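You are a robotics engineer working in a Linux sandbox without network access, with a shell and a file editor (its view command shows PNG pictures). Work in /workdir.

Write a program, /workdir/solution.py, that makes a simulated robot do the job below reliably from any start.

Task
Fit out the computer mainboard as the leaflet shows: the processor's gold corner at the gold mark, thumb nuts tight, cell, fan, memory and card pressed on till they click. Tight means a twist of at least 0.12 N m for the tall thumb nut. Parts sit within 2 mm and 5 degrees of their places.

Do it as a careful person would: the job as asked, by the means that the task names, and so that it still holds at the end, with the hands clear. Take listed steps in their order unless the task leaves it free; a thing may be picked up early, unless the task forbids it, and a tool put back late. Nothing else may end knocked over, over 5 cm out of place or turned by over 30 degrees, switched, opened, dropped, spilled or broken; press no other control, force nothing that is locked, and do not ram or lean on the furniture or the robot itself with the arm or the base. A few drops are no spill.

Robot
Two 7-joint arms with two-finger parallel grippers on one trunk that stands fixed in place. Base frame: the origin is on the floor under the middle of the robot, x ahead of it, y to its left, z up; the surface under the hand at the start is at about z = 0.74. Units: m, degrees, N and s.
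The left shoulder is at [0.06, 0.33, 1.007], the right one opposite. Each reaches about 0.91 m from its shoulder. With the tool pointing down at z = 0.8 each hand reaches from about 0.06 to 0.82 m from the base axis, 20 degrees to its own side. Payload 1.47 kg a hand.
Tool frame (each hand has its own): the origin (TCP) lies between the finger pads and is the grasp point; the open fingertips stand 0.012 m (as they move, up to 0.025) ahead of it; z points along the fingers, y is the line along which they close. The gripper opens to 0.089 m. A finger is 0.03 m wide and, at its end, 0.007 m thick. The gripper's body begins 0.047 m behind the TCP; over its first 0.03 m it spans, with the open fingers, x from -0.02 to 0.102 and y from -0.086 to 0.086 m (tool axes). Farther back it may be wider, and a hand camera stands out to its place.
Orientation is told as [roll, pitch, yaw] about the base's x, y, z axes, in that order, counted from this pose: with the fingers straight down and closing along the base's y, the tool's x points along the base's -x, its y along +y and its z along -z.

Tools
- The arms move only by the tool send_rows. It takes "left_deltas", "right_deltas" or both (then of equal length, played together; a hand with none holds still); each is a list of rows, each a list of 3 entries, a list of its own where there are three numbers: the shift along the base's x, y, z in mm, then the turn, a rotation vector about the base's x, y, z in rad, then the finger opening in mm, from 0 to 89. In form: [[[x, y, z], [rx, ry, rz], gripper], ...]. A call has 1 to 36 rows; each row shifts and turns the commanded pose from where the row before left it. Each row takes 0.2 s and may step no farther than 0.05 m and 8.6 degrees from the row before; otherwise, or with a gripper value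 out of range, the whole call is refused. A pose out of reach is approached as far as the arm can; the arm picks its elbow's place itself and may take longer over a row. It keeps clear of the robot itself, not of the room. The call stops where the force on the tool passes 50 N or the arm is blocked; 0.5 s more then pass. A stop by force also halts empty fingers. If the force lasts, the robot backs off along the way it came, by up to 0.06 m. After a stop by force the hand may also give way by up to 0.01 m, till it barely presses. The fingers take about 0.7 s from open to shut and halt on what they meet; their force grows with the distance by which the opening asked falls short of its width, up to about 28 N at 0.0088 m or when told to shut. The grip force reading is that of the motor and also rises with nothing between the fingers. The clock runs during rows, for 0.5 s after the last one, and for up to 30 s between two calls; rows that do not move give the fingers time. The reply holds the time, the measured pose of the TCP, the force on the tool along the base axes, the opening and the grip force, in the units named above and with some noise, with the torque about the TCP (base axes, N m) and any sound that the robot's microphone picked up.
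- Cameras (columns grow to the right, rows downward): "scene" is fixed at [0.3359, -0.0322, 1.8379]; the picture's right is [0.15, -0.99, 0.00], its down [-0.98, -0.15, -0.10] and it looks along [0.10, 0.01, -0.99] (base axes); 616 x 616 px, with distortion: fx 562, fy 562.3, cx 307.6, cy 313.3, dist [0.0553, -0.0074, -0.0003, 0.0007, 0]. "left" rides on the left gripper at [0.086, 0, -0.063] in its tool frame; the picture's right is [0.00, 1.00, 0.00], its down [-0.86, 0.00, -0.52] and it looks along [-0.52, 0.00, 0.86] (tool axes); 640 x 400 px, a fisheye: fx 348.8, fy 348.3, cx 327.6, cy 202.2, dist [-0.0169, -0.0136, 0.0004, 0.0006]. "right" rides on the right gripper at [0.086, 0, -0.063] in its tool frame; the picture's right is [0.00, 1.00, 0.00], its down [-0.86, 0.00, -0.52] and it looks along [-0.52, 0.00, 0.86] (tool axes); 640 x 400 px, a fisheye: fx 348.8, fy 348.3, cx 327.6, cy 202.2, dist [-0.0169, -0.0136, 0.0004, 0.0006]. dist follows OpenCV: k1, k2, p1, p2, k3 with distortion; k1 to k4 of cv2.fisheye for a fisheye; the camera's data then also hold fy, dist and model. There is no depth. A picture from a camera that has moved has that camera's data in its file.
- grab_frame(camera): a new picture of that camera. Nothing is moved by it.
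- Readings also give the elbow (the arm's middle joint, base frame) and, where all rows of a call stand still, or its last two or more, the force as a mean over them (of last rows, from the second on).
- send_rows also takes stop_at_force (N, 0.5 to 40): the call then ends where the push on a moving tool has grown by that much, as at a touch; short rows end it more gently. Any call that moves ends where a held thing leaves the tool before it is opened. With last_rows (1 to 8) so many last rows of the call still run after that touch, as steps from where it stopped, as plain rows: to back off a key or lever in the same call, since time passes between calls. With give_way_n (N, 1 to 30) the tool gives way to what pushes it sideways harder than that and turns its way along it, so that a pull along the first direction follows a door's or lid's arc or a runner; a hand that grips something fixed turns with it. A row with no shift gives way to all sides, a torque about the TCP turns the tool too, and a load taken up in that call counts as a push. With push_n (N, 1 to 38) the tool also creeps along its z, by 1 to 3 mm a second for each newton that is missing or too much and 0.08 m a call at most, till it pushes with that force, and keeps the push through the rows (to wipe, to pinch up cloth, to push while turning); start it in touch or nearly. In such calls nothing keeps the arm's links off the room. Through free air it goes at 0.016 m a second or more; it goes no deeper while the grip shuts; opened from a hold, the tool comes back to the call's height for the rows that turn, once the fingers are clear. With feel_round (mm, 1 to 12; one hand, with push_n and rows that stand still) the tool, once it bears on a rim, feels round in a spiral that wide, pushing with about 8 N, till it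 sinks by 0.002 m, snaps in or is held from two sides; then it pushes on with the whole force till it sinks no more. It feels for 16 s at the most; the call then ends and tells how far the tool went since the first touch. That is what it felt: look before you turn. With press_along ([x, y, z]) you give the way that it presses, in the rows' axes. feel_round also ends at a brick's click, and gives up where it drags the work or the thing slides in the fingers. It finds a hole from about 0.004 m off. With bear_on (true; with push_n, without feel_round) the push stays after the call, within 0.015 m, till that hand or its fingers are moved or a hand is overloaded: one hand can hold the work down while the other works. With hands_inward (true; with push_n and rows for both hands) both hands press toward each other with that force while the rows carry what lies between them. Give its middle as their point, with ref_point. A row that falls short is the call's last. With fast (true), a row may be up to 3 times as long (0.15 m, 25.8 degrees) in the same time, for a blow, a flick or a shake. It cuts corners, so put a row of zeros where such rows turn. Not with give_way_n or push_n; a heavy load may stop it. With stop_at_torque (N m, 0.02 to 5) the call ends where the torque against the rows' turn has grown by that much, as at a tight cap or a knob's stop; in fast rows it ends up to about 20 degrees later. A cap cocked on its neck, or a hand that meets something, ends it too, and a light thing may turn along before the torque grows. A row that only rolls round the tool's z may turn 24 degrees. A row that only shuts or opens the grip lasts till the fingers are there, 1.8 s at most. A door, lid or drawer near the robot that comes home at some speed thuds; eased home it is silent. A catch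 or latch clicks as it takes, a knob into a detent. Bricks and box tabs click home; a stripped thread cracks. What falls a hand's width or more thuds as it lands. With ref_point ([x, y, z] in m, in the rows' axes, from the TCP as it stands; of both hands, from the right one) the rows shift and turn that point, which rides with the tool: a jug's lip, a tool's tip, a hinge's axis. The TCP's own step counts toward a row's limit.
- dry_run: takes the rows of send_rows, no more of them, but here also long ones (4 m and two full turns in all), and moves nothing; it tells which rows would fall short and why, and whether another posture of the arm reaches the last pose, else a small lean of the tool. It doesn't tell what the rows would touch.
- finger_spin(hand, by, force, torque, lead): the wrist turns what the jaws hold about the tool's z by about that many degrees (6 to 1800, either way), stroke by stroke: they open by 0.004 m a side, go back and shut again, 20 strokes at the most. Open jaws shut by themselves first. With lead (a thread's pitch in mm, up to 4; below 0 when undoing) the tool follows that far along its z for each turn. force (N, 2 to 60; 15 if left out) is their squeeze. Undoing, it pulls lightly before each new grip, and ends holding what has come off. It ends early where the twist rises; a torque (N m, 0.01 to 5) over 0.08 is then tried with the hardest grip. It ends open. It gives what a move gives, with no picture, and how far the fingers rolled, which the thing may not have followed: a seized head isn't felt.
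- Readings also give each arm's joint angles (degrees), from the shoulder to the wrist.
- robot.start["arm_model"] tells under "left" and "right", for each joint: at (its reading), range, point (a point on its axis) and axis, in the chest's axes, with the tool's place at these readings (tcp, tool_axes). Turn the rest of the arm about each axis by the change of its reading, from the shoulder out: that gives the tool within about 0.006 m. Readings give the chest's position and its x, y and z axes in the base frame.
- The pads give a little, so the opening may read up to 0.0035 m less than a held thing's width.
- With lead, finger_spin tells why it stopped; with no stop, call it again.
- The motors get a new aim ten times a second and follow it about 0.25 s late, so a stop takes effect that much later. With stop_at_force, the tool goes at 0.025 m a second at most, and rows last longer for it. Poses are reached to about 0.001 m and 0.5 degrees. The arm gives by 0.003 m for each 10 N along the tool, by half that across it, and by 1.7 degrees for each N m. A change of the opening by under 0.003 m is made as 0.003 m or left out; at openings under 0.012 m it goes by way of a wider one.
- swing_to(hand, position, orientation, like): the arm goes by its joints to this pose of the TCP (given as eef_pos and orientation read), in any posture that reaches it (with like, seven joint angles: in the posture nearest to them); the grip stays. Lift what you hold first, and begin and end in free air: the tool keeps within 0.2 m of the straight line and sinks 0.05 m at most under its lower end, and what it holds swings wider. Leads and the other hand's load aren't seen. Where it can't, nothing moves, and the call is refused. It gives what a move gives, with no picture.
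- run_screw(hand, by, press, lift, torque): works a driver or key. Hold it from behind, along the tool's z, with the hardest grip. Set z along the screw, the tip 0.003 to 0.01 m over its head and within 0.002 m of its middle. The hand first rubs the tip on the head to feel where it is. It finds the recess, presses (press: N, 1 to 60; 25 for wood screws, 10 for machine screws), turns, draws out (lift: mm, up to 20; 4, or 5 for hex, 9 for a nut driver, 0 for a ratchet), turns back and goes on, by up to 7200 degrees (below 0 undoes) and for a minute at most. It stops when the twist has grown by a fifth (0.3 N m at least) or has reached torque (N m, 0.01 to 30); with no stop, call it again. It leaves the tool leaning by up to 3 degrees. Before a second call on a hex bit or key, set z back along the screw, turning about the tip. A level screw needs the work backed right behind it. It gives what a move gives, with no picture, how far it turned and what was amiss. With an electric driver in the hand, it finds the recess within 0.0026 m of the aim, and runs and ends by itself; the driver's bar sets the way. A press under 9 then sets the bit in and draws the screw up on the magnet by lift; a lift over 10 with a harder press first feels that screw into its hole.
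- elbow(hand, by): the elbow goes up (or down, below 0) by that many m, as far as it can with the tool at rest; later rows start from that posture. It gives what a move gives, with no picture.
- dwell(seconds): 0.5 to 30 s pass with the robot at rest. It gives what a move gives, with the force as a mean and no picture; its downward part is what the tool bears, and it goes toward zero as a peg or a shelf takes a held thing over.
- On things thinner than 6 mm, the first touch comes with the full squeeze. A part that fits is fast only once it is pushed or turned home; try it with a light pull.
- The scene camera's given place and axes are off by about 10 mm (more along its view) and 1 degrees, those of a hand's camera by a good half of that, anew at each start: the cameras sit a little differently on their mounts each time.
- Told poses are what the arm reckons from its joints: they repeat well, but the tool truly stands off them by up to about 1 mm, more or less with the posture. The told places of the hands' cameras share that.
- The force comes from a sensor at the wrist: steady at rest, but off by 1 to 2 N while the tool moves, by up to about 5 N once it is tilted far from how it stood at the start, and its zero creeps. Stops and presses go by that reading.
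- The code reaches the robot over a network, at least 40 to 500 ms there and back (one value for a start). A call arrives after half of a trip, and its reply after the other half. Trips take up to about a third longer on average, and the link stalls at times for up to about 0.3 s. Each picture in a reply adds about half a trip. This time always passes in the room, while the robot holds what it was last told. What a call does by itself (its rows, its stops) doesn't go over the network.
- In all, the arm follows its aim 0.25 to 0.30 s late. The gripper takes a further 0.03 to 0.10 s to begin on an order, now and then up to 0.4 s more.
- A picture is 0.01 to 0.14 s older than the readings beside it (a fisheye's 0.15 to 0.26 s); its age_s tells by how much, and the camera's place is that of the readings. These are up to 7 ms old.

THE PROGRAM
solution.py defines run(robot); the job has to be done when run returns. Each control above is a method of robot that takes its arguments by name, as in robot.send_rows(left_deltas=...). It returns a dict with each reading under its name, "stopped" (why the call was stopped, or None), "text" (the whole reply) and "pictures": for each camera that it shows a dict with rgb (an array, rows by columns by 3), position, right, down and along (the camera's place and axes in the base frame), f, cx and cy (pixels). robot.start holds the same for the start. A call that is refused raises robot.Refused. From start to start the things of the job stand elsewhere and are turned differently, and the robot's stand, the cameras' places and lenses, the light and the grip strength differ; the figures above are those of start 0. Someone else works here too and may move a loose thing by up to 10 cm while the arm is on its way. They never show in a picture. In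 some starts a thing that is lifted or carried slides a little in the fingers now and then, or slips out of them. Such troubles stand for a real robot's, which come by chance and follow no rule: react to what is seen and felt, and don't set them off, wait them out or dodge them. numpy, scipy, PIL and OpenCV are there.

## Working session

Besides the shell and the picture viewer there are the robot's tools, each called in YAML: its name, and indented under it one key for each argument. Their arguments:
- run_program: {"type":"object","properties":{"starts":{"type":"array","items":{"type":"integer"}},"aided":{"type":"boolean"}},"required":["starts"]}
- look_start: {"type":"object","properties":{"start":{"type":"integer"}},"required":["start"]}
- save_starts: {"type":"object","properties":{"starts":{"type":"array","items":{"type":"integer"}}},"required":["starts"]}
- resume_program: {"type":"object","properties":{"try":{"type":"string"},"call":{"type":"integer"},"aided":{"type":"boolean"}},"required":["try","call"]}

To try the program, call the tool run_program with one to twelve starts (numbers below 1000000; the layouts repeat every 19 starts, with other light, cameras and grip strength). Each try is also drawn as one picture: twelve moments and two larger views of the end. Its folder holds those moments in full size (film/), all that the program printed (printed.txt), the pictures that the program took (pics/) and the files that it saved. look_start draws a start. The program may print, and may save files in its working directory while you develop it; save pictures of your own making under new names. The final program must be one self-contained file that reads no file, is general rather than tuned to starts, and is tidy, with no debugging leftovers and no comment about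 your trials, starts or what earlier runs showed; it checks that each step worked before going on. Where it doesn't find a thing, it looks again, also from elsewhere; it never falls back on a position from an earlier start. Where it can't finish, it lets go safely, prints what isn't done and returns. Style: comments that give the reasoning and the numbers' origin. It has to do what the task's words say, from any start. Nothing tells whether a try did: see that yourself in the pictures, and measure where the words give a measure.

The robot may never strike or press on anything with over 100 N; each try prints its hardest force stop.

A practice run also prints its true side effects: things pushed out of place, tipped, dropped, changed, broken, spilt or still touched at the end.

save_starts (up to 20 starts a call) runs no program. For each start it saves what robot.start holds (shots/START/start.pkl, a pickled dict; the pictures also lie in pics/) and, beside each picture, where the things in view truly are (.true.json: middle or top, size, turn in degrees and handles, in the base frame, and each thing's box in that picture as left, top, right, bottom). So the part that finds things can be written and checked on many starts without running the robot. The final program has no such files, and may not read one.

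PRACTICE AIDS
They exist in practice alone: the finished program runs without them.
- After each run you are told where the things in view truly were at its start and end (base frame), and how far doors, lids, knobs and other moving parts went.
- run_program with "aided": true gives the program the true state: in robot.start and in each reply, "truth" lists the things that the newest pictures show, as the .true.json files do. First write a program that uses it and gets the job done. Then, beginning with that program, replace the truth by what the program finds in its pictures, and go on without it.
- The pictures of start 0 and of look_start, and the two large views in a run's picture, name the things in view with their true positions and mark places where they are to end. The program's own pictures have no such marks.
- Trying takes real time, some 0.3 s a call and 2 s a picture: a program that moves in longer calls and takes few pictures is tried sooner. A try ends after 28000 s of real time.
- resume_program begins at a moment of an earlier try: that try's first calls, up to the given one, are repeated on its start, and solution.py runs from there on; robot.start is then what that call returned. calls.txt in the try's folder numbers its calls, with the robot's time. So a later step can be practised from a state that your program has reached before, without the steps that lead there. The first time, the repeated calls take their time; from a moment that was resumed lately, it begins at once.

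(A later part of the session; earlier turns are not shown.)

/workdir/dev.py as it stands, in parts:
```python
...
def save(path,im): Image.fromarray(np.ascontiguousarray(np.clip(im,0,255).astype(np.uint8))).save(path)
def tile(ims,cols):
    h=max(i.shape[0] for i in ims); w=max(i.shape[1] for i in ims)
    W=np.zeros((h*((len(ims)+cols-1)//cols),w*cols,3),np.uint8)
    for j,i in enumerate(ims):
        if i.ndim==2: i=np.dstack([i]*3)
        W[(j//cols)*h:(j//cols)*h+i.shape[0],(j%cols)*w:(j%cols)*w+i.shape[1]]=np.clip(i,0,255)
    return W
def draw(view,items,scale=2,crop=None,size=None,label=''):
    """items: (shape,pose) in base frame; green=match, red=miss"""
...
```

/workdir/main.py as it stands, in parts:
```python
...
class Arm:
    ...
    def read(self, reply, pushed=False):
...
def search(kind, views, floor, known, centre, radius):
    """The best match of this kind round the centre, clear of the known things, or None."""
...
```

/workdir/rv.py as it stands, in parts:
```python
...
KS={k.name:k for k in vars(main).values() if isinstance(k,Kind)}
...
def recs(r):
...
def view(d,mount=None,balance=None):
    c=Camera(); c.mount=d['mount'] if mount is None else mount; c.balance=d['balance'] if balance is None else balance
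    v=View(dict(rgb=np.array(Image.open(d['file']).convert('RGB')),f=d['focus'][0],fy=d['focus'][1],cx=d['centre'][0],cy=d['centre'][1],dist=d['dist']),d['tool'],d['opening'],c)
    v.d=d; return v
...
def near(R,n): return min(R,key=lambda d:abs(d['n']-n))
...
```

```bash
cd /workdir && W=200 ./lg 22_2 | awk '/PLAN processor/{c=1} /PLAN cell/{c=0} c'
```

```text
@ PLAN processor [609.2 205.7 753.8] left g4(w30 c1.3) cost 2.9 to [-18. 32. 3.1] 0s 05:33:57
@ pick_up
#77 R swing -> [329.8,-319.9,980.4] [0.0,0.1,-179.8] F [0.0,-0.1,-0.2] T [0.01,0.01,-0.01] o20.0 0.0 
#78 R 3 [0. 0. 0.] g20.0 -> [329.9,-319.7,980.2] [0.1,0.1,-179.8] F [0.0,0.1,-0.1] T [-0.02,0.0,-0.01] o20.0 0.1 
#79 L swing -> [613.4,165.8,849.4] [0.0,8.2,179.6] F [0.6,-0.7,0.0] T [0.11,0.1,0.01] o20.0 0.0 
#80 L 3 [0. 0. 0.] g34.2 -> [613.4,165.8,849.5] [-0.1,8.2,179.6] F [0.6,-0.7,0.0] T [0.1,0.1,0.01] o34.0 0.0 
#82 L 4 [0.3 40. -25.] g34.2 -> [614.2,205.3,824.0] [0.0,8.1,179.6] F [0.2,-0.8,-0.2] T [0.12,0.04,0.01] o34.0 0.0 
@ examine processor [609.3 205.6 751.] yaw -90.1 tilt 0.0 share 0.87 ev 184 rest 0 TRUE-mid [0.7 -0.6 -0.2] tilt 0 yaw -90.0 moved [0.1 -0. -0.6]
#84 L 3 [0.1 0.3 -10.1] g34.2 -> [614.5,206.1,814.1] [0.0,8.2,179.6] F [0.3,-0.5,-0.3] T [0.08,0.05,0.0] o34.0 0.0 
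#85 L 12 [-0.2 -0.5 -27.2] g34.2 {'F': 5} -> [614.2,205.1,787.6] [0.0,7.9,179.9] F [0.5,-0.7,-0.4] T [0.1,0.08,0.0] o34.0 0.1 
#86 L 20 [0.1 0.5 -10.2] g34.2 {'F': 3} -> [614.5,204.8,777.7] [0.0,7.9,179.9] F [0.0,-0.7,1.6] T [0.1,0.05,0.0] o34.3 1.1 
#87 L 3 [0 0 0] g20.2 -> [614.9,204.5,778.2] [-0.1,7.9,-179.6] F [-0.4,-0.3,4.0] T [0.09,0.11,0.01] o30.0 25.8 
@ hold True 30.0 of 30.2 [-0.4 0. -0.8]
#88 L 6 [0. 0. 20.] g20.2 -> [614.4,205.0,796.4] [-0.1,7.9,-179.7] F [0.2,-0.5,-0.6] T [0.07,0.02,0.0] o30.0 25.5 
#89 L 3 [0. 0. 25.] g20.2 -> [614.2,204.4,821.6] [-0.1,7.9,-179.7] F [0.1,-0.4,-0.5] T [0.06,0.02,0.0] o30.0 26.0 
@ insert
#90 L 3 [-0.2 -1.5 14.7] g20.2 -> [613.9,203.4,836.3] [-0.1,7.9,-179.7] F [0.4,-0.6,-0.7] T [0.11,0.06,0.01] o30.0 26.4 
#91 L swing -> [722.0,39.7,836.8] [-0.1,7.9,173.8] F [0.1,-0.2,-0.7] T [0.04,0.01,0.0] o30.0 25.6 
#92 L 3 [0. 0. -20.] g20.2 -> [722.4,39.6,816.9] [-0.1,7.9,173.8] F [0.3,-0.6,-0.6] T [0.09,0.05,0.0] o30.0 26.1 
@ board [682.9 25.4 756.4] yaw -96.2 tilt 0.0 0.82 of 211 [0.1 0.1 0. -0. 0. 0.]
@ load [0.4 -0. 0.1 0. 0.4 -0. 0. 0. 0.] 56/83 foot [-18.4 32.6 33.2] TRUE-mid [0.7 -0.2 0.2] tilt 0 yaw -96.0
#94 L 3 [-0.2 0.1 -13.] g20.2 -> [721.8,39.3,803.7] [0.1,7.5,173.8] F [0.1,-0.4,-0.4] T [0.07,0.03,0.0] o30.0 25.9 
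#95 L 3 [0.1 -0. -5.] g20.2 -> [721.8,39.1,798.7] [0.1,7.5,173.8] F [-0.1,-0.4,-0.3] T [0.06,0.0,0.0] o30.0 26.0 
@ board [682.6 25.4 756.2] yaw -96.2 tilt 0.0 0.90 of 182 [-0.3 -0. -0.2 -0. 0. -0.]
@ load [0.1 -0. -0. 0. 0.1 -0. 0. 0. 0.] 58/83 foot [-17.9 32.3 15.3] TRUE-mid [0.4 -0.7 0.3] tilt 0 yaw -96.0
#97 L 3 [-0.2 0.1 -4.3] g20.2 -> [722.2,39.1,794.9] [0.1,7.5,173.8] F [0.5,-0.6,-0.6] T [0.1,0.07,0.0] o30.0 26.4 
#98 L 3 [-0.6 0.1 -3.5] g20.2 -> [720.9,39.6,790.9] [0.1,7.5,173.8] F [0.4,-0.4,-0.6] T [0.07,0.06,0.0] o30.0 26.2 
#99 L 10 [0.7 -0.4 -5.4] g20.2 {'F': 4} -> [722.1,39.3,786.8] [0.0,7.6,173.8] F [0.4,-0.5,1.8] T [0.12,0.06,0.0] o30.0 25.9 
@ lowered False [-18.1 32.6 3.3] yaw 0.0 tilt 0.2
@ release [-18.1 32.6 3.3] yaw 0.0 tilt 0.2
#100 L 3 [0 0 0] g34.2 -> [722.1,39.1,785.8] [-0.2,7.2,173.8] F [0.3,-1.0,2.3] T [0.12,0.08,0.0] o34.3 0.0 
#101 L 6 [0.1 -0.1 10.3] g34.2 -> [721.9,40.1,796.0] [-0.1,7.2,173.8] F [0.4,-0.4,-1.1] T [0.07,0.05,0.0] o35.1 1.3 
#102 L 3 [0. 0. 35.] g34.2 -> [722.2,39.1,831.0] [-0.1,7.2,173.8] F [0.4,-0.3,-0.5] T [0.04,0.07,0.0] o35.1 1.3 
@ board [682.9 25.1 756.4] yaw -96.1 tilt 0.0 0.68 of 297 [0.3 -0.2 -0. -0. -0. 0.1]
@ IN PLACE processor False [1.2 -1.6 -0.4 0. -0.2 0.] 39/184 TRUE-mid [0.3 0.4 45.3] tilt 0 yaw -96.0
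```

```bash
cd /workdir && W=180 ./lg 22_3 | awk '/PLAN memory/{c++} c>=2' | head -90
```

```text
@ PLAN memory stick [649.2 -230.9 761.1] right g8(w7 c0.5) cost 6.2 to [73. 21.4 1.] 0s 06:07:14
@ pick_up
#828 R 3 [-0.1 0.1 19.8] g20.8 -> [654.7,-46.0,871.9] [-0.1,0.9,177.5] F [0.0,0.1,0.3] T [-0.01,0.0,0.0] o20.6 0.2 
#829 R swing -> [655.9,-266.2,872.0] [4.4,-0.4,-170.5] F [-0.1,-0.2,0.4] T [0.02,0.0,0.0] o20.6 0.0 
#830 R 3 [0. 0. -1.8] g20.8 -> [655.5,-267.7,870.1] [4.4,-0.4,-170.5] F [-0.3,0.0,0.3] T [0.01,-0.04,0.0] o20.6 0.0 
#832 R 4 [-6.6 39.3 -28.2] g20.8 -> [648.0,-227.7,841.8] [4.4,-0.4,-170.5] F [0.0,0.0,0.5] T [0.01,0.01,0.0] o20.6 0.0 
@ examine memory stick [648.9 -229.6 743.7] yaw -80.3 tilt 0.6 share 0.56 ev 77 rest 0 TRUE-mid [-0. 0.7 0.5] tilt 3 yaw -80.0 moved [-0.1 1.1 -0.6]
#834 R 3 [1.2 -2.3 -10.2] 5deg g20.8 -> [650.3,-230.0,831.8] [-0.2,0.0,-170.3] F [-0.1,-0.2,0.5] T [0.03,0.0,0.0] o20.6 0.0 
#835 R 12 [-1.1 -0. -27.2] g20.8 {'F': 5} -> [648.9,-230.2,804.9] [-0.7,-0.2,-170.3] F [0.1,-0.1,0.6] T [0.01,0.02,0.0] o20.6 0.1 
#836 R 16 [0.3 0.2 -8.3] g20.8 {'F': 3} -> [649.1,-230.3,796.5] [-0.5,-0.3,-170.4] F [-0.2,-0.4,0.6] T [0.08,-0.02,0.0] o20.6 0.1 
#837 R 3 [0 0 0] g0.0 -> [649.3,-230.0,796.6] [-0.5,-0.3,-170.4] F [-0.2,-0.1,0.3] T [0.04,-0.02,-0.01] o6.6 26.1 
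@ hold True 6.6 of 6.8 [-0.1 0. 0.]
#838 R 6 [0. 0. 20.] g0.0 -> [648.9,-230.3,816.7] [-0.4,-0.3,-170.4] F [-0.3,0.0,-0.3] T [0.0,-0.04,0.0] o6.6 25.3 
#839 R 3 [0. 0. 25.] g0.0 -> [649.3,-230.5,841.9] [-0.4,-0.3,-170.4] F [0.0,0.0,0.0] T [0.0,0.0,0.0] o6.6 26.1 
@ insert
#840 R 3 [-0. -0.3 20.6] g0.0 -> [648.8,-230.5,862.1] [-0.4,-0.3,-170.4] F [0.3,0.0,0.2] T [0.01,0.05,0.0] o6.6 25.8 
#841 R swing -> [654.1,-65.5,861.6] [0.1,0.0,177.2] F [0.1,-0.3,-0.4] T [0.03,-0.01,-0.01] o6.6 25.8 
#842 R 3 [0. 0. -12.7] g0.0 -> [653.9,-65.2,849.5] [0.1,0.2,177.3] F [-0.2,-0.1,0.1] T [0.02,-0.02,0.0] o6.6 25.2 
@ board [635.9 8.8 756.3] yaw -92.6 tilt 0.0 0.68 of 148 [0.2 0.1 -0.1 -0. -0. -0.]
@ load [-0.2 -0. 0. 0.2 -0.5 -0.1 0. 0. 0.] 68/99 foot [73.1 21. 40.3] TRUE-mid [0.4 0.2 0.7] tilt 3 yaw -93.0
#844 R 3 [0.2 0.1 -12.9] 1deg g0.0 -> [654.2,-65.1,836.1] [0.0,0.3,177.3] F [0.1,-0.1,0.1] T [0.02,0.03,0.0] o6.6 26.1 
#845 R 3 [-0.1 0.1 -4.9] g0.0 -> [654.0,-64.8,831.0] [0.5,0.5,177.3] F [0.0,0.0,0.2] T [0.01,0.01,0.01] o6.6 25.6 
@ board [635.9 8.8 756.4] yaw -92.5 tilt 0.0 0.64 of 132 [-0. -0.1 -0. -0. -0. 0.1]
@ load [-0. 0.1 0. 0.1 -0.1 -0.1 0. 0. 0.] 69/99 foot [73.1 21.1 21.7] TRUE-mid [0.2 0.1 0.2] tilt 2 yaw -93.0
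#847 R 3 [0.2 -0.2 -3.7] g0.0 -> [653.8,-64.8,828.1] [0.5,0.5,177.3] F [-0.2,0.1,0.1] T [-0.01,-0.01,0.0] o6.6 25.7 
#848 R 3 [0.4 -0.2 -3.8] g0.0 -> [654.3,-65.7,823.6] [-0.2,0.8,177.3] F [-0.1,0.1,0.4] T [-0.02,0.0,0.0] o6.6 26.2 
#849 R 9 [-0.1 0.7 -4.8] 1deg g0.0 {'F': 4} -> [654.2,-64.5,818.6] [0.5,0.6,177.8] F [-0.2,0.1,0.3] T [0.0,-0.02,0.0] o6.6 25.7 
@ lowered False [72.8 21.4 9.3] yaw 0.4 tilt 0.2
@ press from [72.8 21.4 9.3] yaw 0.4 tilt 0.2
#850 R 3 [0. 0. -1.5] g0.0 -> [654.2,-64.6,817.6] [0.4,0.5,177.8] F [-0.5,-0.1,0.5] T [0.05,0.03,0.01] o6.6 25.8 
#851 R 3 [-0.1 -0. -1.5] g0.0 -> [654.1,-64.7,816.6] [0.5,0.6,177.8] F [-0.5,0.0,1.5] T [0.03,-0.01,0.0] o6.6 25.9 
#852 R 3 [-0.1 -0. -1.5] g0.0 -> [653.9,-64.5,815.3] [0.4,0.6,177.8] F [-0.7,0.2,2.8] T [-0.04,-0.01,0.0] o6.6 25.6 
#853 R 3 [-0.4 -0.1 -1.5] g0.0 -> [653.9,-64.5,815.3] [0.5,0.6,177.8] F [-2.1,-0.7,5.9] T [-0.07,0.06,0.0] o6.6 25.9 
#854 R 3 [-0.9 -0.4 -3.] g0.0 -> [654.2,-64.4,815.2] [0.4,0.6,177.9] F [-0.6,-0.3,7.4] T [-0.01,0.16,0.03] o6.6 25.4 
#855 R 3 [-0.6 -0.3 -3.] g0.0 -> [654.1,-64.6,815.1] [0.2,0.7,177.9] F [-1.2,0.2,11.4] T [0.02,0.19,0.04] o6.6 25.7 
#856 R 3 [-0.7 -0.2 -3.] g0.0 -> [654.0,-64.4,814.4] [0.1,0.9,177.9] F [0.4,-0.2,14.1] T [0.02,0.25,0.06] o6.6 25.9 
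#857 R 3 [-0.4 -0.3 -3.] g0.0 -> [654.1,-64.4,814.2] [0.1,0.9,177.9] F [-2.9,-0.6,17.9] T [-0.01,0.22,0.04] o6.6 26.0 
#858 R 3 [-1.1 -0.4 -3.] g0.0 -> [653.9,-63.7,813.7] [0.0,1.3,177.9] F [-3.7,-0.7,20.6] T [-0.03,0.12,0.03] o6.6 26.1 
#859 R 3 [-1.2 -0.4 -3.] g0.0 -> [653.8,-63.6,813.6] [-0.1,1.6,177.9] F [-2.2,-0.6,24.0] T [0.0,0.11,0.05] o6.6 26.0 
#860 R 3 [-0.9 -0.4 -3.] g0.0 -> [653.9,-63.6,813.1] [-0.2,1.9,177.9] F [-2.1,-0.6,27.6] T [-0.03,0.02,0.02] o6.6 26.7 
#861 R 3 [-0.9 -0.4 -3.] g0.0 -> [653.8,-64.2,811.5] [-0.2,2.1,177.9] F [-1.9,-0.7,28.1] T [-0.02,-0.01,0.02] o6.6 26.0 
#862 R 3 [-0.9 -0.4 -3.] g0.0 -> [654.0,-64.7,809.3] [-0.3,2.2,177.8] F [0.2,-0.3,27.3] T [0.06,-0.01,0.02] o6.6 26.0 
#863 R 3 [-0.5 -0.3 -3.] g0.0 -> [653.8,-64.6,808.3] [-0.5,2.3,177.8] F [-2.3,-0.8,31.0] T [0.07,-0.02,0.02] o6.6 25.2 
#864 R 3 [-1. -0.4 -3.] g0.0 -> [653.7,-64.7,808.2] [-0.6,2.4,177.8] F [-2.3,-1.1,33.9] T [0.12,0.01,0.01] o6.6 25.3 
#865 R 3 [-1. -0.5 -3.] g0.0 -> [653.7,-64.8,808.1] [-0.8,2.6,177.8] F [-3.0,-1.6,37.8] T [0.17,0.04,0.02] o6.6 25.8 
#866 R 11 [9.9 4.3 30.9] 2deg g0.0 -> [653.7,-65.0,808.1] [-0.9,2.5,177.8] F [-0.3,0.1,3.6] T [0.0,0.01,0.0] o6.6 25.8 
@ pressed False [72. 22.7 -1.2] yaw 0.5 tilt 2.3
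#867 R 9 [0. -0.2 19.2] g0.0 -> [654.1,-65.2,826.1] [-0.9,2.5,177.8] F [-0.1,-0.2,0.0] T [0.03,0.0,0.0] o6.6 25.5 
#868 R 3 [0.5 0. 9.] 2deg g0.0 -> [654.0,-65.0,835.1] [0.5,0.7,177.3] F [0.0,0.1,-0.1] T [-0.01,0.0,-0.01] o6.6 25.6 
#869 R 3 [0.2 0. -3.8] g0.0 -> [654.7,-65.0,830.9] [0.0,0.5,177.3] F [-0.2,-0.4,0.1] T [0.06,-0.03,0.0] o6.6 25.9 
@ board [635.9 8.6 756.3] yaw -92.5 tilt 0.0 0.63 of 128 [0. -0.1 -0.1 -0. -0. -0.]
@ load [-1.3 -0.1 -0.2 -0.1 0.3 -0. 0. 0. 0.] 75/97 foot [72.6 20.6 21.8] TRUE-mid [0.7 -0.2 6.1] tilt 2 yaw -93.0
#871 R 3 [1. -0.2 -3.8] g0.0 -> [655.1,-64.7,827.4] [0.2,0.0,177.3] F [0.0,0.1,0.0] T [-0.01,0.0,0.0] o6.6 25.8 
#872 R 3 [0.6 -0.5 -3.3] g0.0 -> [656.1,-65.9,824.3] [0.5,0.7,177.3] F [-0.1,-0.1,0.1] T [0.02,0.0,0.0] o6.6 26.1 
#873 R 11 [-0.4 0.7 -5.7] 1deg g0.0 {'F': 4} -> [656.0,-64.8,818.5] [0.2,0.1,177.4] F [-0.2,-0.3,0.3] T [0.05,-0.03,0.0] o6.6 26.1 
@ lowered False [72.5 21.6 9.4] yaw 0.1 tilt 0.2
@ press from [72.5 21.6 9.4] yaw 0.1 tilt 0.2
#874 R 3 [0. 0. -1.5] g0.0 -> [656.1,-64.8,817.4] [0.2,0.1,177.3] F [-0.2,-0.5,0.2] T [0.09,-0.02,0.0] o6.6 25.8 
#875 R 3 [0. -0. -1.5] g0.0 -> [656.2,-64.8,815.2] [0.2,0.0,177.3] F [-0.1,-0.4,0.3] T [0.05,-0.01,0.0] o6.6 25.5 
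#876 R 3 [0. -0. -1.5] g0.0 -> [656.0,-64.9,814.1] [0.2,0.1,177.3] F [-0.1,-0.4,0.0] T [0.06,-0.01,0.0] o6.6 26.1 
#877 R 3 [0. -0. -1.5] g0.0 -> [655.9,-64.6,812.3] [0.2,0.0,177.4] F [-1.1,-0.1,0.7] T [0.01,-0.01,0.0] o6.6 26.1 
#878 R 3 [-0.2 0. -1.5] g0.0 -> [655.8,-64.5,811.9] [0.2,0.1,177.3] F [-1.1,-0.1,1.6] T [0.03,-0.05,-0.01] o6.6 25.6 
#879 R 3 [-0.2 0. -1.5] g0.0 -> [655.8,-64.5,811.2] [0.2,0.2,177.3] F [-1.5,-0.2,3.2] T [-0.01,-0.03,-0.01] o6.6 26.0 
#880 R 3 [-0.5 -0.1 -1.5] g0.0 -> [655.9,-64.3,810.4] [0.1,0.3,177.3] F [-0.8,0.0,4.0] T [0.0,-0.03,0.0] o6.6 25.6 
#881 R 3 [-0.7 -0.2 -3.] g0.0 -> [655.8,-64.1,809.9] [0.2,0.4,177.3] F [-2.8,-0.9,7.6] T [-0.05,-0.02,-0.03] o6.6 25.5 
#882 R 3 [-1.1 -0.4 -3.] g0.0 -> [655.3,-64.1,809.5] [0.1,0.7,177.3] F [-3.1,-0.7,10.9] T [-0.08,-0.12,-0.04] o6.6 26.3 
#883 R 3 [-1.1 -0.3 -3.] g0.0 -> [655.2,-64.5,808.4] [-0.1,0.8,177.2] F [-2.6,-0.7,13.5] T [-0.04,-0.08,-0.07] o6.6 25.4 
#884 R 3 [-1. -0.3 -3.] g0.0 -> [655.1,-64.6,808.3] [-0.2,0.9,177.2] F [-2.7,-1.1,17.0] T [0.01,0.05,-0.06] o6.6 26.6 
#885 R 3 [-1. -0.4 -3.] g0.0 -> [655.1,-64.8,808.2] [-0.4,1.0,177.2] F [-2.4,-1.1,18.7] T [0.06,0.07,-0.07] o6.6 25.7 
#886 R 3 [-1. -0.4 -3.] g0.0 -> [655.0,-64.9,808.1] [-0.6,1.0,177.2] F [-2.8,-1.5,22.2] T [0.15,0.11,-0.08] o6.6 25.7 
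#887 R 3 [-1.1 -0.5 -3.] g0.0 -> [654.9,-65.1,808.0] [-0.8,1.1,177.1] F [-2.7,-1.6,25.5] T [0.2,0.2,-0.08] o6.6 26.2 
#888 R 3 [-1. -0.5 -3.] g0.0 -> [654.9,-65.2,807.9] [-1.0,1.2,177.1] F [-2.9,-1.9,29.0] T [0.27,0.23,-0.1] o6.6 26.0 
#889 R 3 [-1.1 -0.6 -3.] g0.0 -> [654.8,-65.4,807.8] [-1.2,1.3,177.1] F [-3.4,-2.3,32.8] T [0.31,0.35,-0.1] o6.6 26.3 
#890 R 3 [-1.2 -0.6 -3.] g0.0 -> [654.7,-65.7,807.7] [-1.5,1.5,177.1] F [-1.9,-2.0,35.5] T [0.41,0.35,-0.1] o6.6 26.1 
#891 R 3 [-0.9 -0.6 -3.] g0.0 -> [654.6,-65.9,807.6] [-1.6,1.7,177.1] F [-2.4,-2.4,39.1] T [0.43,0.36,-0.09] o6.6 25.6 
#892 R 11 [11.1 4. 31.4] 2deg g0.0 -> [654.7,-65.9,807.9] [-1.6,1.6,177.2] F [-2.1,0.3,4.1] T [0.04,0.11,-0.01] o6.6 25.8 
@ pressed False [72. 21.7 -1.2] yaw -0.1 tilt 2.2
#893 R 9 [0.1 0. 19.5] g0.0 -> [654.7,-66.3,825.9] [-1.5,1.6,177.1] F [0.1,0.1,-0.3] T [-0.03,0.02,0.0] o6.6 25.9 
#894 R 3 [1. 0.7 9.] 2deg g0.0 -> [656.7,-65.6,835.0] [0.2,0.1,177.2] F [0.0,-0.3,0.0] T [0.04,-0.02,0.0] o6.6 25.4 
#895 R 3 [-1. 0.4 -3.9] g0.0 -> [655.1,-65.2,830.5] [0.2,0.1,177.2] F [-0.3,0.1,0.3] T [-0.02,-0.05,0.0] o6.6 25.7 
@ board [636. 8.7 756.4] yaw -92.6 tilt 0.0 0.68 of 123 [0. 0.1 -0. -0. -0. -0.1]
@ load [-0.1 -0. -0.1 -0.1 -0.3 0. 0. 0. 0.] 78/97 foot [73.1 20.4 21.4] TRUE-mid [0.8 0.1 6.4] tilt 2 yaw -93.0
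#897 R 3 [0.5 -0.9 -3.4] 1deg g0.0 -> [655.7,-66.2,827.2] [0.4,0.8,177.2] F [0.0,0.0,0.4] T [0.01,0.01,0.0] o6.6 26.1 
#898 R 3 [-0.1 0.1 -3.1] g0.0 -> [655.5,-65.9,824.7] [0.0,0.6,177.7] F [-0.2,0.0,0.3] T [0.0,-0.03,-0.01] o6.6 25.8 
#899 R 11 [0.1 -0.2 -6.1] g0.0 {'F': 4} -> [656.0,-65.8,818.1] [0.0,0.6,177.2] F [0.0,-0.1,0.2] T [0.01,0.01,0.0] o6.6 25.8 
@ lowered False [73.4 21.8 9.] yaw -0.1 tilt 0.1
@ press from [73.4 21.8 9.] yaw -0.1 tilt 0.1
#900 R 3 [0. 0. -1.5] g0.0 -> [655.8,-65.5,816.9] [0.0,0.6,177.2] F [0.0,-0.1,0.0] T [0.02,0.0,-0.01] o6.6 25.9 
#901 R 3 [0. 0. -1.5] g0.0 -> [655.6,-65.7,814.8] [0.0,0.6,177.2] F [-0.1,0.1,0.1] T [-0.02,-0.01,-0.01] o6.6 26.1 
#902 R 3 [-0. 0. -1.5] g0.0 -> [655.8,-65.7,813.6] [0.0,0.6,177.2] F [-0.1,0.1,0.3] T [-0.02,-0.01,-0.01] o6.6 25.9 
```

```bash
cd /workdir && cat > r1.py <<'EOF'
from rv import *
R=recs(sys.argv[1]); ims=[]
for n in sys.argv[2:]:
    d=near(R,int(n)); v=view(d); it=[]
    for a,(k,p,g,ap) in d['loads'].items(): it.append((KS[k].shape,(v.tool if a==d['arm'] else ap)@p))
    ims.append(draw(v,[],1,label=str(d['n']))); ims.append(draw(v,it,1))
save('v/rv.png',tile(ims,2))
print([t for t in d['truth'] if 'stick' in t['name']])
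EOF
python3 r1.py 22_3 843 846 870
```

```text
[{'name': 'memory stick', 'centre': [0.655, -0.046, 0.774], 'size': [0.007, 0.133, 0.034], 'yaw': -93.0, 'tilt': 1, 'foot_top_z': [0.757, 0.792]}, {'name': 'memory stick', 'centre': [0.654, -0.065, 0.801], 'size': [0.007, 0.133, 0.034], 'yaw': -93.0, 'tilt': 2, 'foot_top_z': [0.782, 0.82]}]
```

View /workdir/v/rv.png

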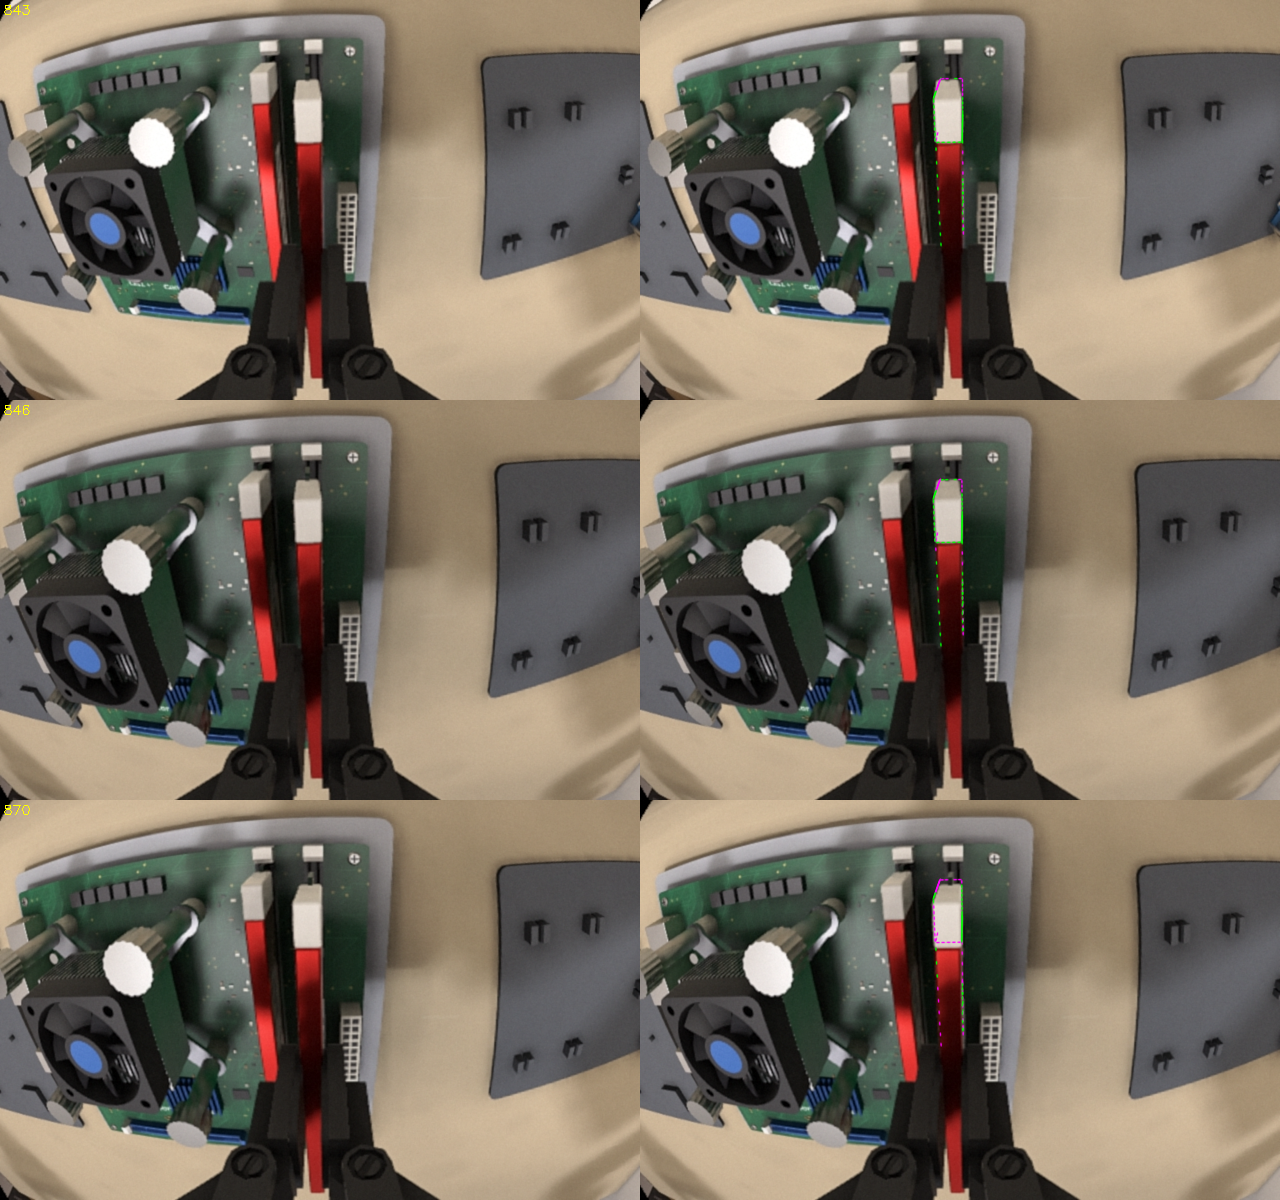

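```bash
cd /workdir && cat > r2.py <<'EOF'
import re,sys,glob
for d in sorted(glob.glob('runs/02[12]_*')):
    L=open(d+'/log.txt').read().split('\n'); on=False; out=[]; n=0
    for l in L:
        if l.startswith('@ PLAN'):
            on=sys.argv[1] in l; n=0
            if on: print(d[5:],re.sub(r' +',' ',l)[:100])
        if not on: continue
        if l.startswith('@ examine'): print('    ',re.sub(r' +',' ',l)[10:150])
        if l.startswith('@ load'): last=re.sub(r' +',' ',l)
        if l.startswith('@ press from'): 
            n+=1; out=[]; rec=True
            if n<=2: print('    ',last[2:150])
        m=re.search(r'-> \[([-\d.]+), ([-\d.]+), ([-\d.]+)\].*F \[([-\d.]+), ([-\d.]+), ([-\d.]+)\] T \[([-\d.]+), ([-\d.]+)',l)
        if m: out.append((float(m[3]),float(m[6]),float(m[8]),'snap' in l))
        if l.startswith('@ pressed') and n<=2: print('       ',' '.join('%.1f:%.0f%s'%(z%100,f,'!' if s else '') for z,f,t,s in out),re.sub(r' +',' ',l)[10:])
EOF
python3 r2.py memory | cut -c1-250
```

```text
021_start4 @ PLAN memory stick [ 678.5 -154.2 762.1] right g0(w7 c0.0) cost 1.2 to [54. 21.4 1. ] 0s 05:15:32
     memory stick [ 678.5 -153. 743.4] yaw -95.6 tilt 3.2 share 0.70 ev 107 rest 0 TRUE-mid [ 0.4 -1.1 0.9] tilt 3 yaw -96.0 moved [ 0. 0.3 -2. ]
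     load [-0.1 0. 0. -0.1 -0. -0. 0. 0. 0. ] 74/85 foot [53.9 21.7 21.8] TRUE-mid [0.2 0.1 1.1] tilt 1 yaw -90.0
        13.1:1 12.4:3 11.9:4 11.1:7 10.7:9 9.4:12 9.0:15 5.6:12! 5.6:0 True [53.7 21.8 0.2] yaw 0.1 tilt 0.7
021_start4 @ PLAN memory stick [ 674.3 -195.3 760.7] right g8(w7 c0.5) cost 6.0 to [73. 21.4 1. ] 0s 05:17:20
     memory stick [ 674.8 -194.8 744.6] yaw -95.7 tilt 4.1 share 0.64 ev 105 rest 0 TRUE-mid [-0.7 -1. -0.3] tilt 3 yaw -96.0 moved [ 0.4 -0.7 0.
     load [-0.1 0.1 0.1 0.1 -0.3 -0. 0. 0. 0. ] 75/87 foot [73.7 21.4 22. ] TRUE-mid [ 0.4 -0.4 -0.3] tilt 1 yaw -90.0
        17.7:0 16.9:3 16.4:4 15.9:7 14.6:10 14.1:11 11.5:12 9.7:12! 9.7:1 True [73.6 22.1 0.6] yaw -0.1 tilt 0.7
022_start0 @ PLAN memory stick [ 679.1 -189.4 762.5] right g0(w7 c0.0) cost 0.5 to [54. 21.4 1. ] 0s 06:12:32
     memory stick [ 678.4 -188.2 743.7] yaw -83.0 tilt 2.2 share 0.66 ev 112 rest 0 TRUE-mid [ 0.4 -0.2 0.6] tilt 3 yaw -83.0 moved [-0.4 0.5 -2.
     load [-0.1 0.1 0. 0.2 -0.1 -0.1 0. 0. 0. ] 71/83 foot [53.7 21.4 22.6] TRUE-mid [0.8 0.3 0.2] tilt 1 yaw -88.0
        14.3:-2 13.2:1 12.7:1 12.2:4 11.7:8 10.3:9 9.8:12 7.1:10! 7.0:-0 True [53.9 21.3 1.3] yaw -0.2 tilt 0.7
022_start0 @ PLAN memory stick [ 684.7 -233.5 761. ] right g8(w7 c0.5) cost 6.9 to [73. 21.4 1. ] 0s 06:14:49
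     memory stick [ 681.9 -234.3 743.7] yaw -83.4 tilt 4.9 share 0.50 ev 51 rest 0 TRUE-mid [2.6 2. 0.6] tilt 3 yaw -83.0 moved [-3.3 0.5 -0.6]
     load [ 0.1 0. 0. 0. -0.7 0. 0. 0. 0. ] 45/86 foot [73.4 21.3 21.8] TRUE-mid [2.1 0.6 0.9] tilt 3 yaw -88.0
        17.3:-2 15.4:-2 14.9:0 14.7:2 13.5:5 13.0:8 12.5:10 12.2:14 12.2:17 9.0:15! 9.0:-2 True [73.2 21.3 -0. ] yaw -0.2 tilt 0.9
022_start11 @ PLAN memory stick [ 626.8 -194.6 761.5] right g0(w7 c0.0) cost 0.0 to [54. 21.4 1. ] 0s 06:01:49
     memory stick [ 626.5 -194.3 744.5] yaw -70.1 tilt 1.6 share 0.51 ev 63 rest 0 TRUE-mid [ 0.1 0.6 -0.3] tilt 3 yaw -70.0 moved [ 0.1 0. -0.2]
     load [-0. 0. -0. 0.1 -0.1 -0.1 0. 0. 0. ] 57/98 foot [53.4 22.1 22.2] TRUE-mid [ 0. 0.7 -0.6] tilt 2 yaw -90.0
        14.8:1 13.9:2 13.2:5 12.8:7 11.4:10 11.0:13 8.6:12 6.9:13! 6.9:-0 True [53.8 22. 0.9] yaw -0.1 tilt 0.6
022_start11 @ PLAN memory stick [ 612.5 -154.4 762.2] right g8(w7 c0.5) cost 5.8 to [73. 21.4 1. ] 0s 06:03:13
     memory stick [ 612.2 -154.3 744.6] yaw -69.9 tilt 2.0 share 0.69 ev 125 rest 0 TRUE-mid [-0.5 -0.2 -0.4] tilt 1 yaw -70.0 moved [-0.1 -0.3 -
     load [-0. 0.1 0. 0. -0.1 -0.1 0. 0. 0. ] 68/98 foot [73.7 21. 22.2] TRUE-mid [-0.1 1.1 -0.6] tilt 1 yaw -90.0
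        17.4:1 16.4:3 16.0:4 15.6:8 14.3:10 13.8:12 11.6:12 9.9:13! 9.9:2 True [73.3 22.2 1.1] yaw -0.2 tilt 0.6
022_start12 @ PLAN memory stick [ 645.1 -201.4 762.5] right g0(w7 c0.0) cost 0.8 to [54. 21.4 1. ] 0s 06:04:04
     memory stick [ 645.6 -200.4 744.5] yaw -86.9 tilt 3.4 share 0.66 ev 112 rest 0 TRUE-mid [-0.7 0.3 -0.2] tilt 3 yaw -87.0 moved [ 0.6 0.1 -1.
     load [-0.1 -0. 0.1 -0.1 -0.1 0. 0. 0. 0. ] 73/86 foot [54. 21.8 21.4] TRUE-mid [-0.1 -0.3 0.5] tilt 2 yaw -93.0
        14.8:1 14.1:2 13.2:4 12.7:7 12.7:11 11.0:12 8.6:12 7.1:13! 7.1:0 True [54.1 22.3 0.9] yaw -0.2 tilt 0.9
022_start12 @ PLAN memory stick [ 642.9 -159.6 761.9] right g8(w7 c0.5) cost 5.8 to [73. 21.4 1. ] 0s 06:05:43
     memory stick [ 642.9 -158.6 744.3] yaw -86.8 tilt 3.4 share 0.68 ev 119 rest 0 TRUE-mid [-0.1 0.6 0. ] tilt 3 yaw -87.0 moved [ 0.2 -0. -0.9
     load [-0. -0. 0. -0.1 -0. 0. 0. 0. 0. ] 70/86 foot [72.9 21.5 22.1] TRUE-mid [ 0.3 -0.4 0.6] tilt 2 yaw -93.0
        17.3:1 16.6:3 16.0:5 15.6:8 14.4:10 13.3:14 10.2:12! 10.1:1 True [72.4 22.1 0.7] yaw 0.0 tilt 0.4
022_start13 @ PLAN memory stick [ 672.1 -215.7 764.2] right g0(w7 c0.0) cost 1.1 to [54. 21.4 1. ] 0s 06:08:06
     memory stick [ 672.6 -214.4 744.5] yaw -99.1 tilt 3.5 share 0.68 ev 100 rest 0 TRUE-mid [-0.5 -1.6 -0.2] tilt 3 yaw -99.0 moved [ 0.4 0.3 -3
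     load [-0.1 -0. 0.1 -0.1 -0.1 -0. 0. 0. 0. ] 71/87 foot [54.2 21.6 22. ] TRUE-mid [ 1.1 -1.3 -0.1] tilt 2 yaw -91.0
        16.0:1 14.5:3 14.1:6 13.7:9 12.4:10 11.6:14 8.7:12! 8.6:0 True [54.5 22.2 1.6] yaw -0.0 tilt 0.4
022_start13 @ PLAN memory stick [ 679. -174.9 763.5] right g8(w7 c0.5) cost 5.8 to [73. 21.4 1. ] 0s 06:09:46
     memory stick [ 679.4 -172.7 744.4] yaw -99.1 tilt 3.8 share 0.68 ev 118 rest 0 TRUE-mid [-0.3 -2.2 -0.1] tilt 3 yaw -99.0 moved [ 0.4 1.1 -2
     load [-0. -0. 0. -0.1 -0.1 0.1 0. 0. 0. ] 47/87 foot [72.7 22.2 22.5] TRUE-mid [ 0.8 -1.7 0.2] tilt 3 yaw -91.0
        16.9:0 16.8:2 16.6:5 15.5:6 15.4:11 15.1:13 13.8:16 13.6:19 13.5:23 13.4:26 13.3:28 12.2:30 9.8:30 8.8:33 8.7:37 8.7:0 False [73.7 23.9 -0.5] yaw -0.0 tilt 2.4
     load [-0.1 0. -0.1 0. -0.4 -0. 0. 0. 0. ] 71/87 foot [72.5 21. 22.4] TRUE-mid [ 1. -1.6 5.4] tilt 2 yaw -91.0
        15.8:-0 14.9:-0 12.9:0 12.1:2 11.6:2 11.1:4 10.6:7 9.6:9 9.0:13 8.9:16 8.8:19 8.5:22 8.1:26 7.9:30 7.8:33 7.7:35 7.6:39 7.8:3 False [72.9 22.3 -1.1] yaw -0.2 tilt 2.9
022_start13 @ PLAN memory stick [400.1 0.7 752.6] right g8(w7 c0.5) cost 5.0 to [73. 21.4 1. ] 0s 06:33:48
     memory stick [404. 2.1 741. ] yaw -1.1 tilt 0.9 share 0.38 ev 16 rest 0 TRUE-mid [ 5.2 -1.9 -14.7] tilt 90 yaw 72.0 moved [3.7 1.2 5.1]
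022_start13 @ PLAN memory stick [403.4 -12.4 757.2] right g8(w7 c0.5) cost 6.5 to [73. 21.4 1. ] 0s 06:34:08
     None moved None
022_start13 @ PLAN memory stick [420.5 0.7 755. ] right g8(w7 c0.5) cost 7.2 to [73. 21.4 1. ] 1s 06:34:54
     None moved None
022_start3 @ PLAN memory stick [ 641.9 -186.8 761.7] right g0(w7 c0.0) cost 1.3 to [54. 21.4 1. ] 0s 06:05:43
     memory stick [ 641.7 -187. 744.3] yaw -80.5 tilt 2.8 share 0.66 ev 110 rest 0 TRUE-mid [ 0. -0.2 -0. ] tilt 3 yaw -80.0 moved [ 0. -1. -0.7]
     load [-0.1 0. 0.1 0.1 -0.1 -0. 0. 0. 0. ] 83/98 foot [53.8 21.3 21.7] TRUE-mid [ 0.4 -0.2 0.1] tilt 1 yaw -93.0
        14.4:1 13.9:2 13.4:4 12.8:6 12.4:10 11.1:12 10.8:13 7.1:12! 7.1:2 True [54.1 21.9 0.8] yaw 0.0 tilt 0.6
022_start3 @ PLAN memory stick [ 649.2 -230.9 761.1] right g8(w7 c0.5) cost 6.2 to [73. 21.4 1. ] 0s 06:07:14
     memory stick [ 648.9 -229.6 743.7] yaw -80.3 tilt 0.6 share 0.56 ev 77 rest 0 TRUE-mid [-0. 0.7 0.5] tilt 3 yaw -80.0 moved [-0.1 1.1 -0.6]
     load [-0. 0.1 0. 0.1 -0.1 -0.1 0. 0. 0. ] 69/99 foot [73.1 21.1 21.7] TRUE-mid [0.2 0.1 0.2] tilt 2 yaw -93.0
        17.6:0 16.6:2 15.3:3 15.3:6 15.2:7 15.1:11 14.4:14 14.2:18 13.7:21 13.6:24 13.1:28 11.5:28 9.3:27 8.3:31 8.2:34 8.1:38 8.1:4 False [72. 22.7 -1.2] yaw 0.5 tilt 2.3
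     load [-1.3 -0.1 -0.2 -0.1 0.3 -0. 0. 0. 0. ] 75/97 foot [72.6 20.6 21.8] TRUE-mid [ 0.7 -0.2 6.1] tilt 2 yaw -93.0
        17.4:0 15.2:0 14.1:0 12.3:1 11.9:2 11.2:3 10.4:4 9.9:8 9.5:11 8.4:14 8.3:17 8.2:19 8.1:22 8.0:26 7.9:29 7.8:33 7.7:36 7.6:39 7.9:4 False [72. 21.7 -1.2] yaw -0.1 tilt 2.2
022_start3 @ PLAN memory stick [420.7 -0.1 752.8] right g8(w7 c0.5) cost 5.1 to [73. 21.4 1. ] 0s 06:26:17
     memory stick [414. 1.9 739.8] yaw -0.5 tilt 2.7 share 0.37 ev 13 rest 0 TRUE-mid [ -4.7 -1.3 -13.5] tilt 90 yaw -75.0 moved [-6. 2.4 3.7]
022_start3 @ PLAN memory stick [414.7 2.3 756.5] right g8(w7 c0.5) cost 5.6 to [73. 21.4 1. ] 0s 06:26:23
     None moved None
022_start3 @ PLAN memory stick [396.7 -30. 756.7] right g8(w7 c0.5) cost 5.2 to [73. 21.4 1. ] 0s 06:26:43
     None moved None
022_start7 @ PLAN memory stick [ 733.7 -155. 761.4] right g0(w7 c0.0) cost 0.9 to [54. 21.4 1. ] 0s 06:08:28
     memory stick [ 733.6 -153.6 743.6] yaw -89.8 tilt 3.2 share 0.69 ev 105 rest 0 TRUE-mid [-0.8 -0.4 0.7] tilt 3 yaw -90.0 moved [ 0.1 0.4 -1.
     load [-0. -0. -0. -0.2 -0. 0. 0. 0. 0. ] 75/87 foot [54. 20.7 21.6] TRUE-mid [ 0.1 -1. 1.3] tilt 1 yaw -85.0
        15.5:0 14.6:3 13.6:3 13.1:3 12.4:7 11.5:10 10.7:12 10.2:15 6.7:13! 6.7:2 True [54.1 21.8 0.2] yaw -0.2 tilt 0.7
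022_start7 @ PLAN memory stick [ 734.1 -197.6 762.6] right g8(w7 c0.5) cost 6.1 to [73. 21.4 1. ] 2s 06:10:34
     memory stick [ 734.1 -195.9 744.5] yaw -89.9 tilt 3.3 share 0.71 ev 111 rest 0 TRUE-mid [-1.1 -0.1 -0.3] tilt 3 yaw -90.0 moved [ 0.1 0.7 -1
     load [-0. -0. 0. -0.2 -0.1 0. 0. 0. 0. ] 75/87 foot [73.4 21.1 21.8] TRUE-mid [-0.3 -0.8 -0. ] tilt 1 yaw -85.0
        17.5:1 16.8:3 16.3:5 15.9:7 14.4:9 13.9:11 11.8:12 9.7:13! 9.7:1 True [73. 22.1 0.8] yaw -0.1 tilt 0.8
022_start8 @ PLAN memory stick [ 649.7 -133.8 761.9] right g0(w7 c0.0) cost 0.9 to [54. 21.4 1. ] 0s 06:12:45
     memory stick [ 649.7 -133.1 744.3] yaw -83.7 tilt 3.2 share 0.72 ev 112 rest 0 TRUE-mid [0. 0. 0.] tilt 3 yaw -84.0 moved [ 0.3 -0.2 -0.9]
     load [-0.1 0. 0. 0.1 -0.2 -0. 0. 0. 0. ] 75/87 foot [54.4 21.6 21.8] TRUE-mid [0.3 0.3 0.1] tilt 2 yaw -86.0
        11.1:-1 12.1:-0 10.9:2 10.8:3 10.7:6 9.7:8 9.7:12 9.6:16 9.5:19 6.8:16 4.5:19! 4.5:0 True [54. 22.8 -0.9] yaw -0.1 tilt 1.0
022_start8 @ PLAN memory stick [ 654.1 -175.6 762.4] right g8(w7 c0.5) cost 5.7 to [73. 21.4 1. ] 0s 06:14:52
     memory stick [ 654. -175. 743.7] yaw -83.6 tilt 2.8 share 0.67 ev 118 rest 0 TRUE-mid [-0.3 -0.3 0.6] tilt 3 yaw -84.0 moved [ 0.2 -0.1 -2. 
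     load [-0.1 0. 0. 0.1 -0.2 -0.1 0. 0. 0. ] 62/86 foot [73.5 21.4 22.3] TRUE-mid [0.5 0.4 0.5] tilt 2 yaw -86.0
        16.6:1 15.8:2 15.6:3 15.0:6 14.5:8 13.4:9 12.8:13 12.3:15 8.9:12! 8.8:1 True [73.5 22.4 0.1] yaw 0.1 tilt 1.2
```

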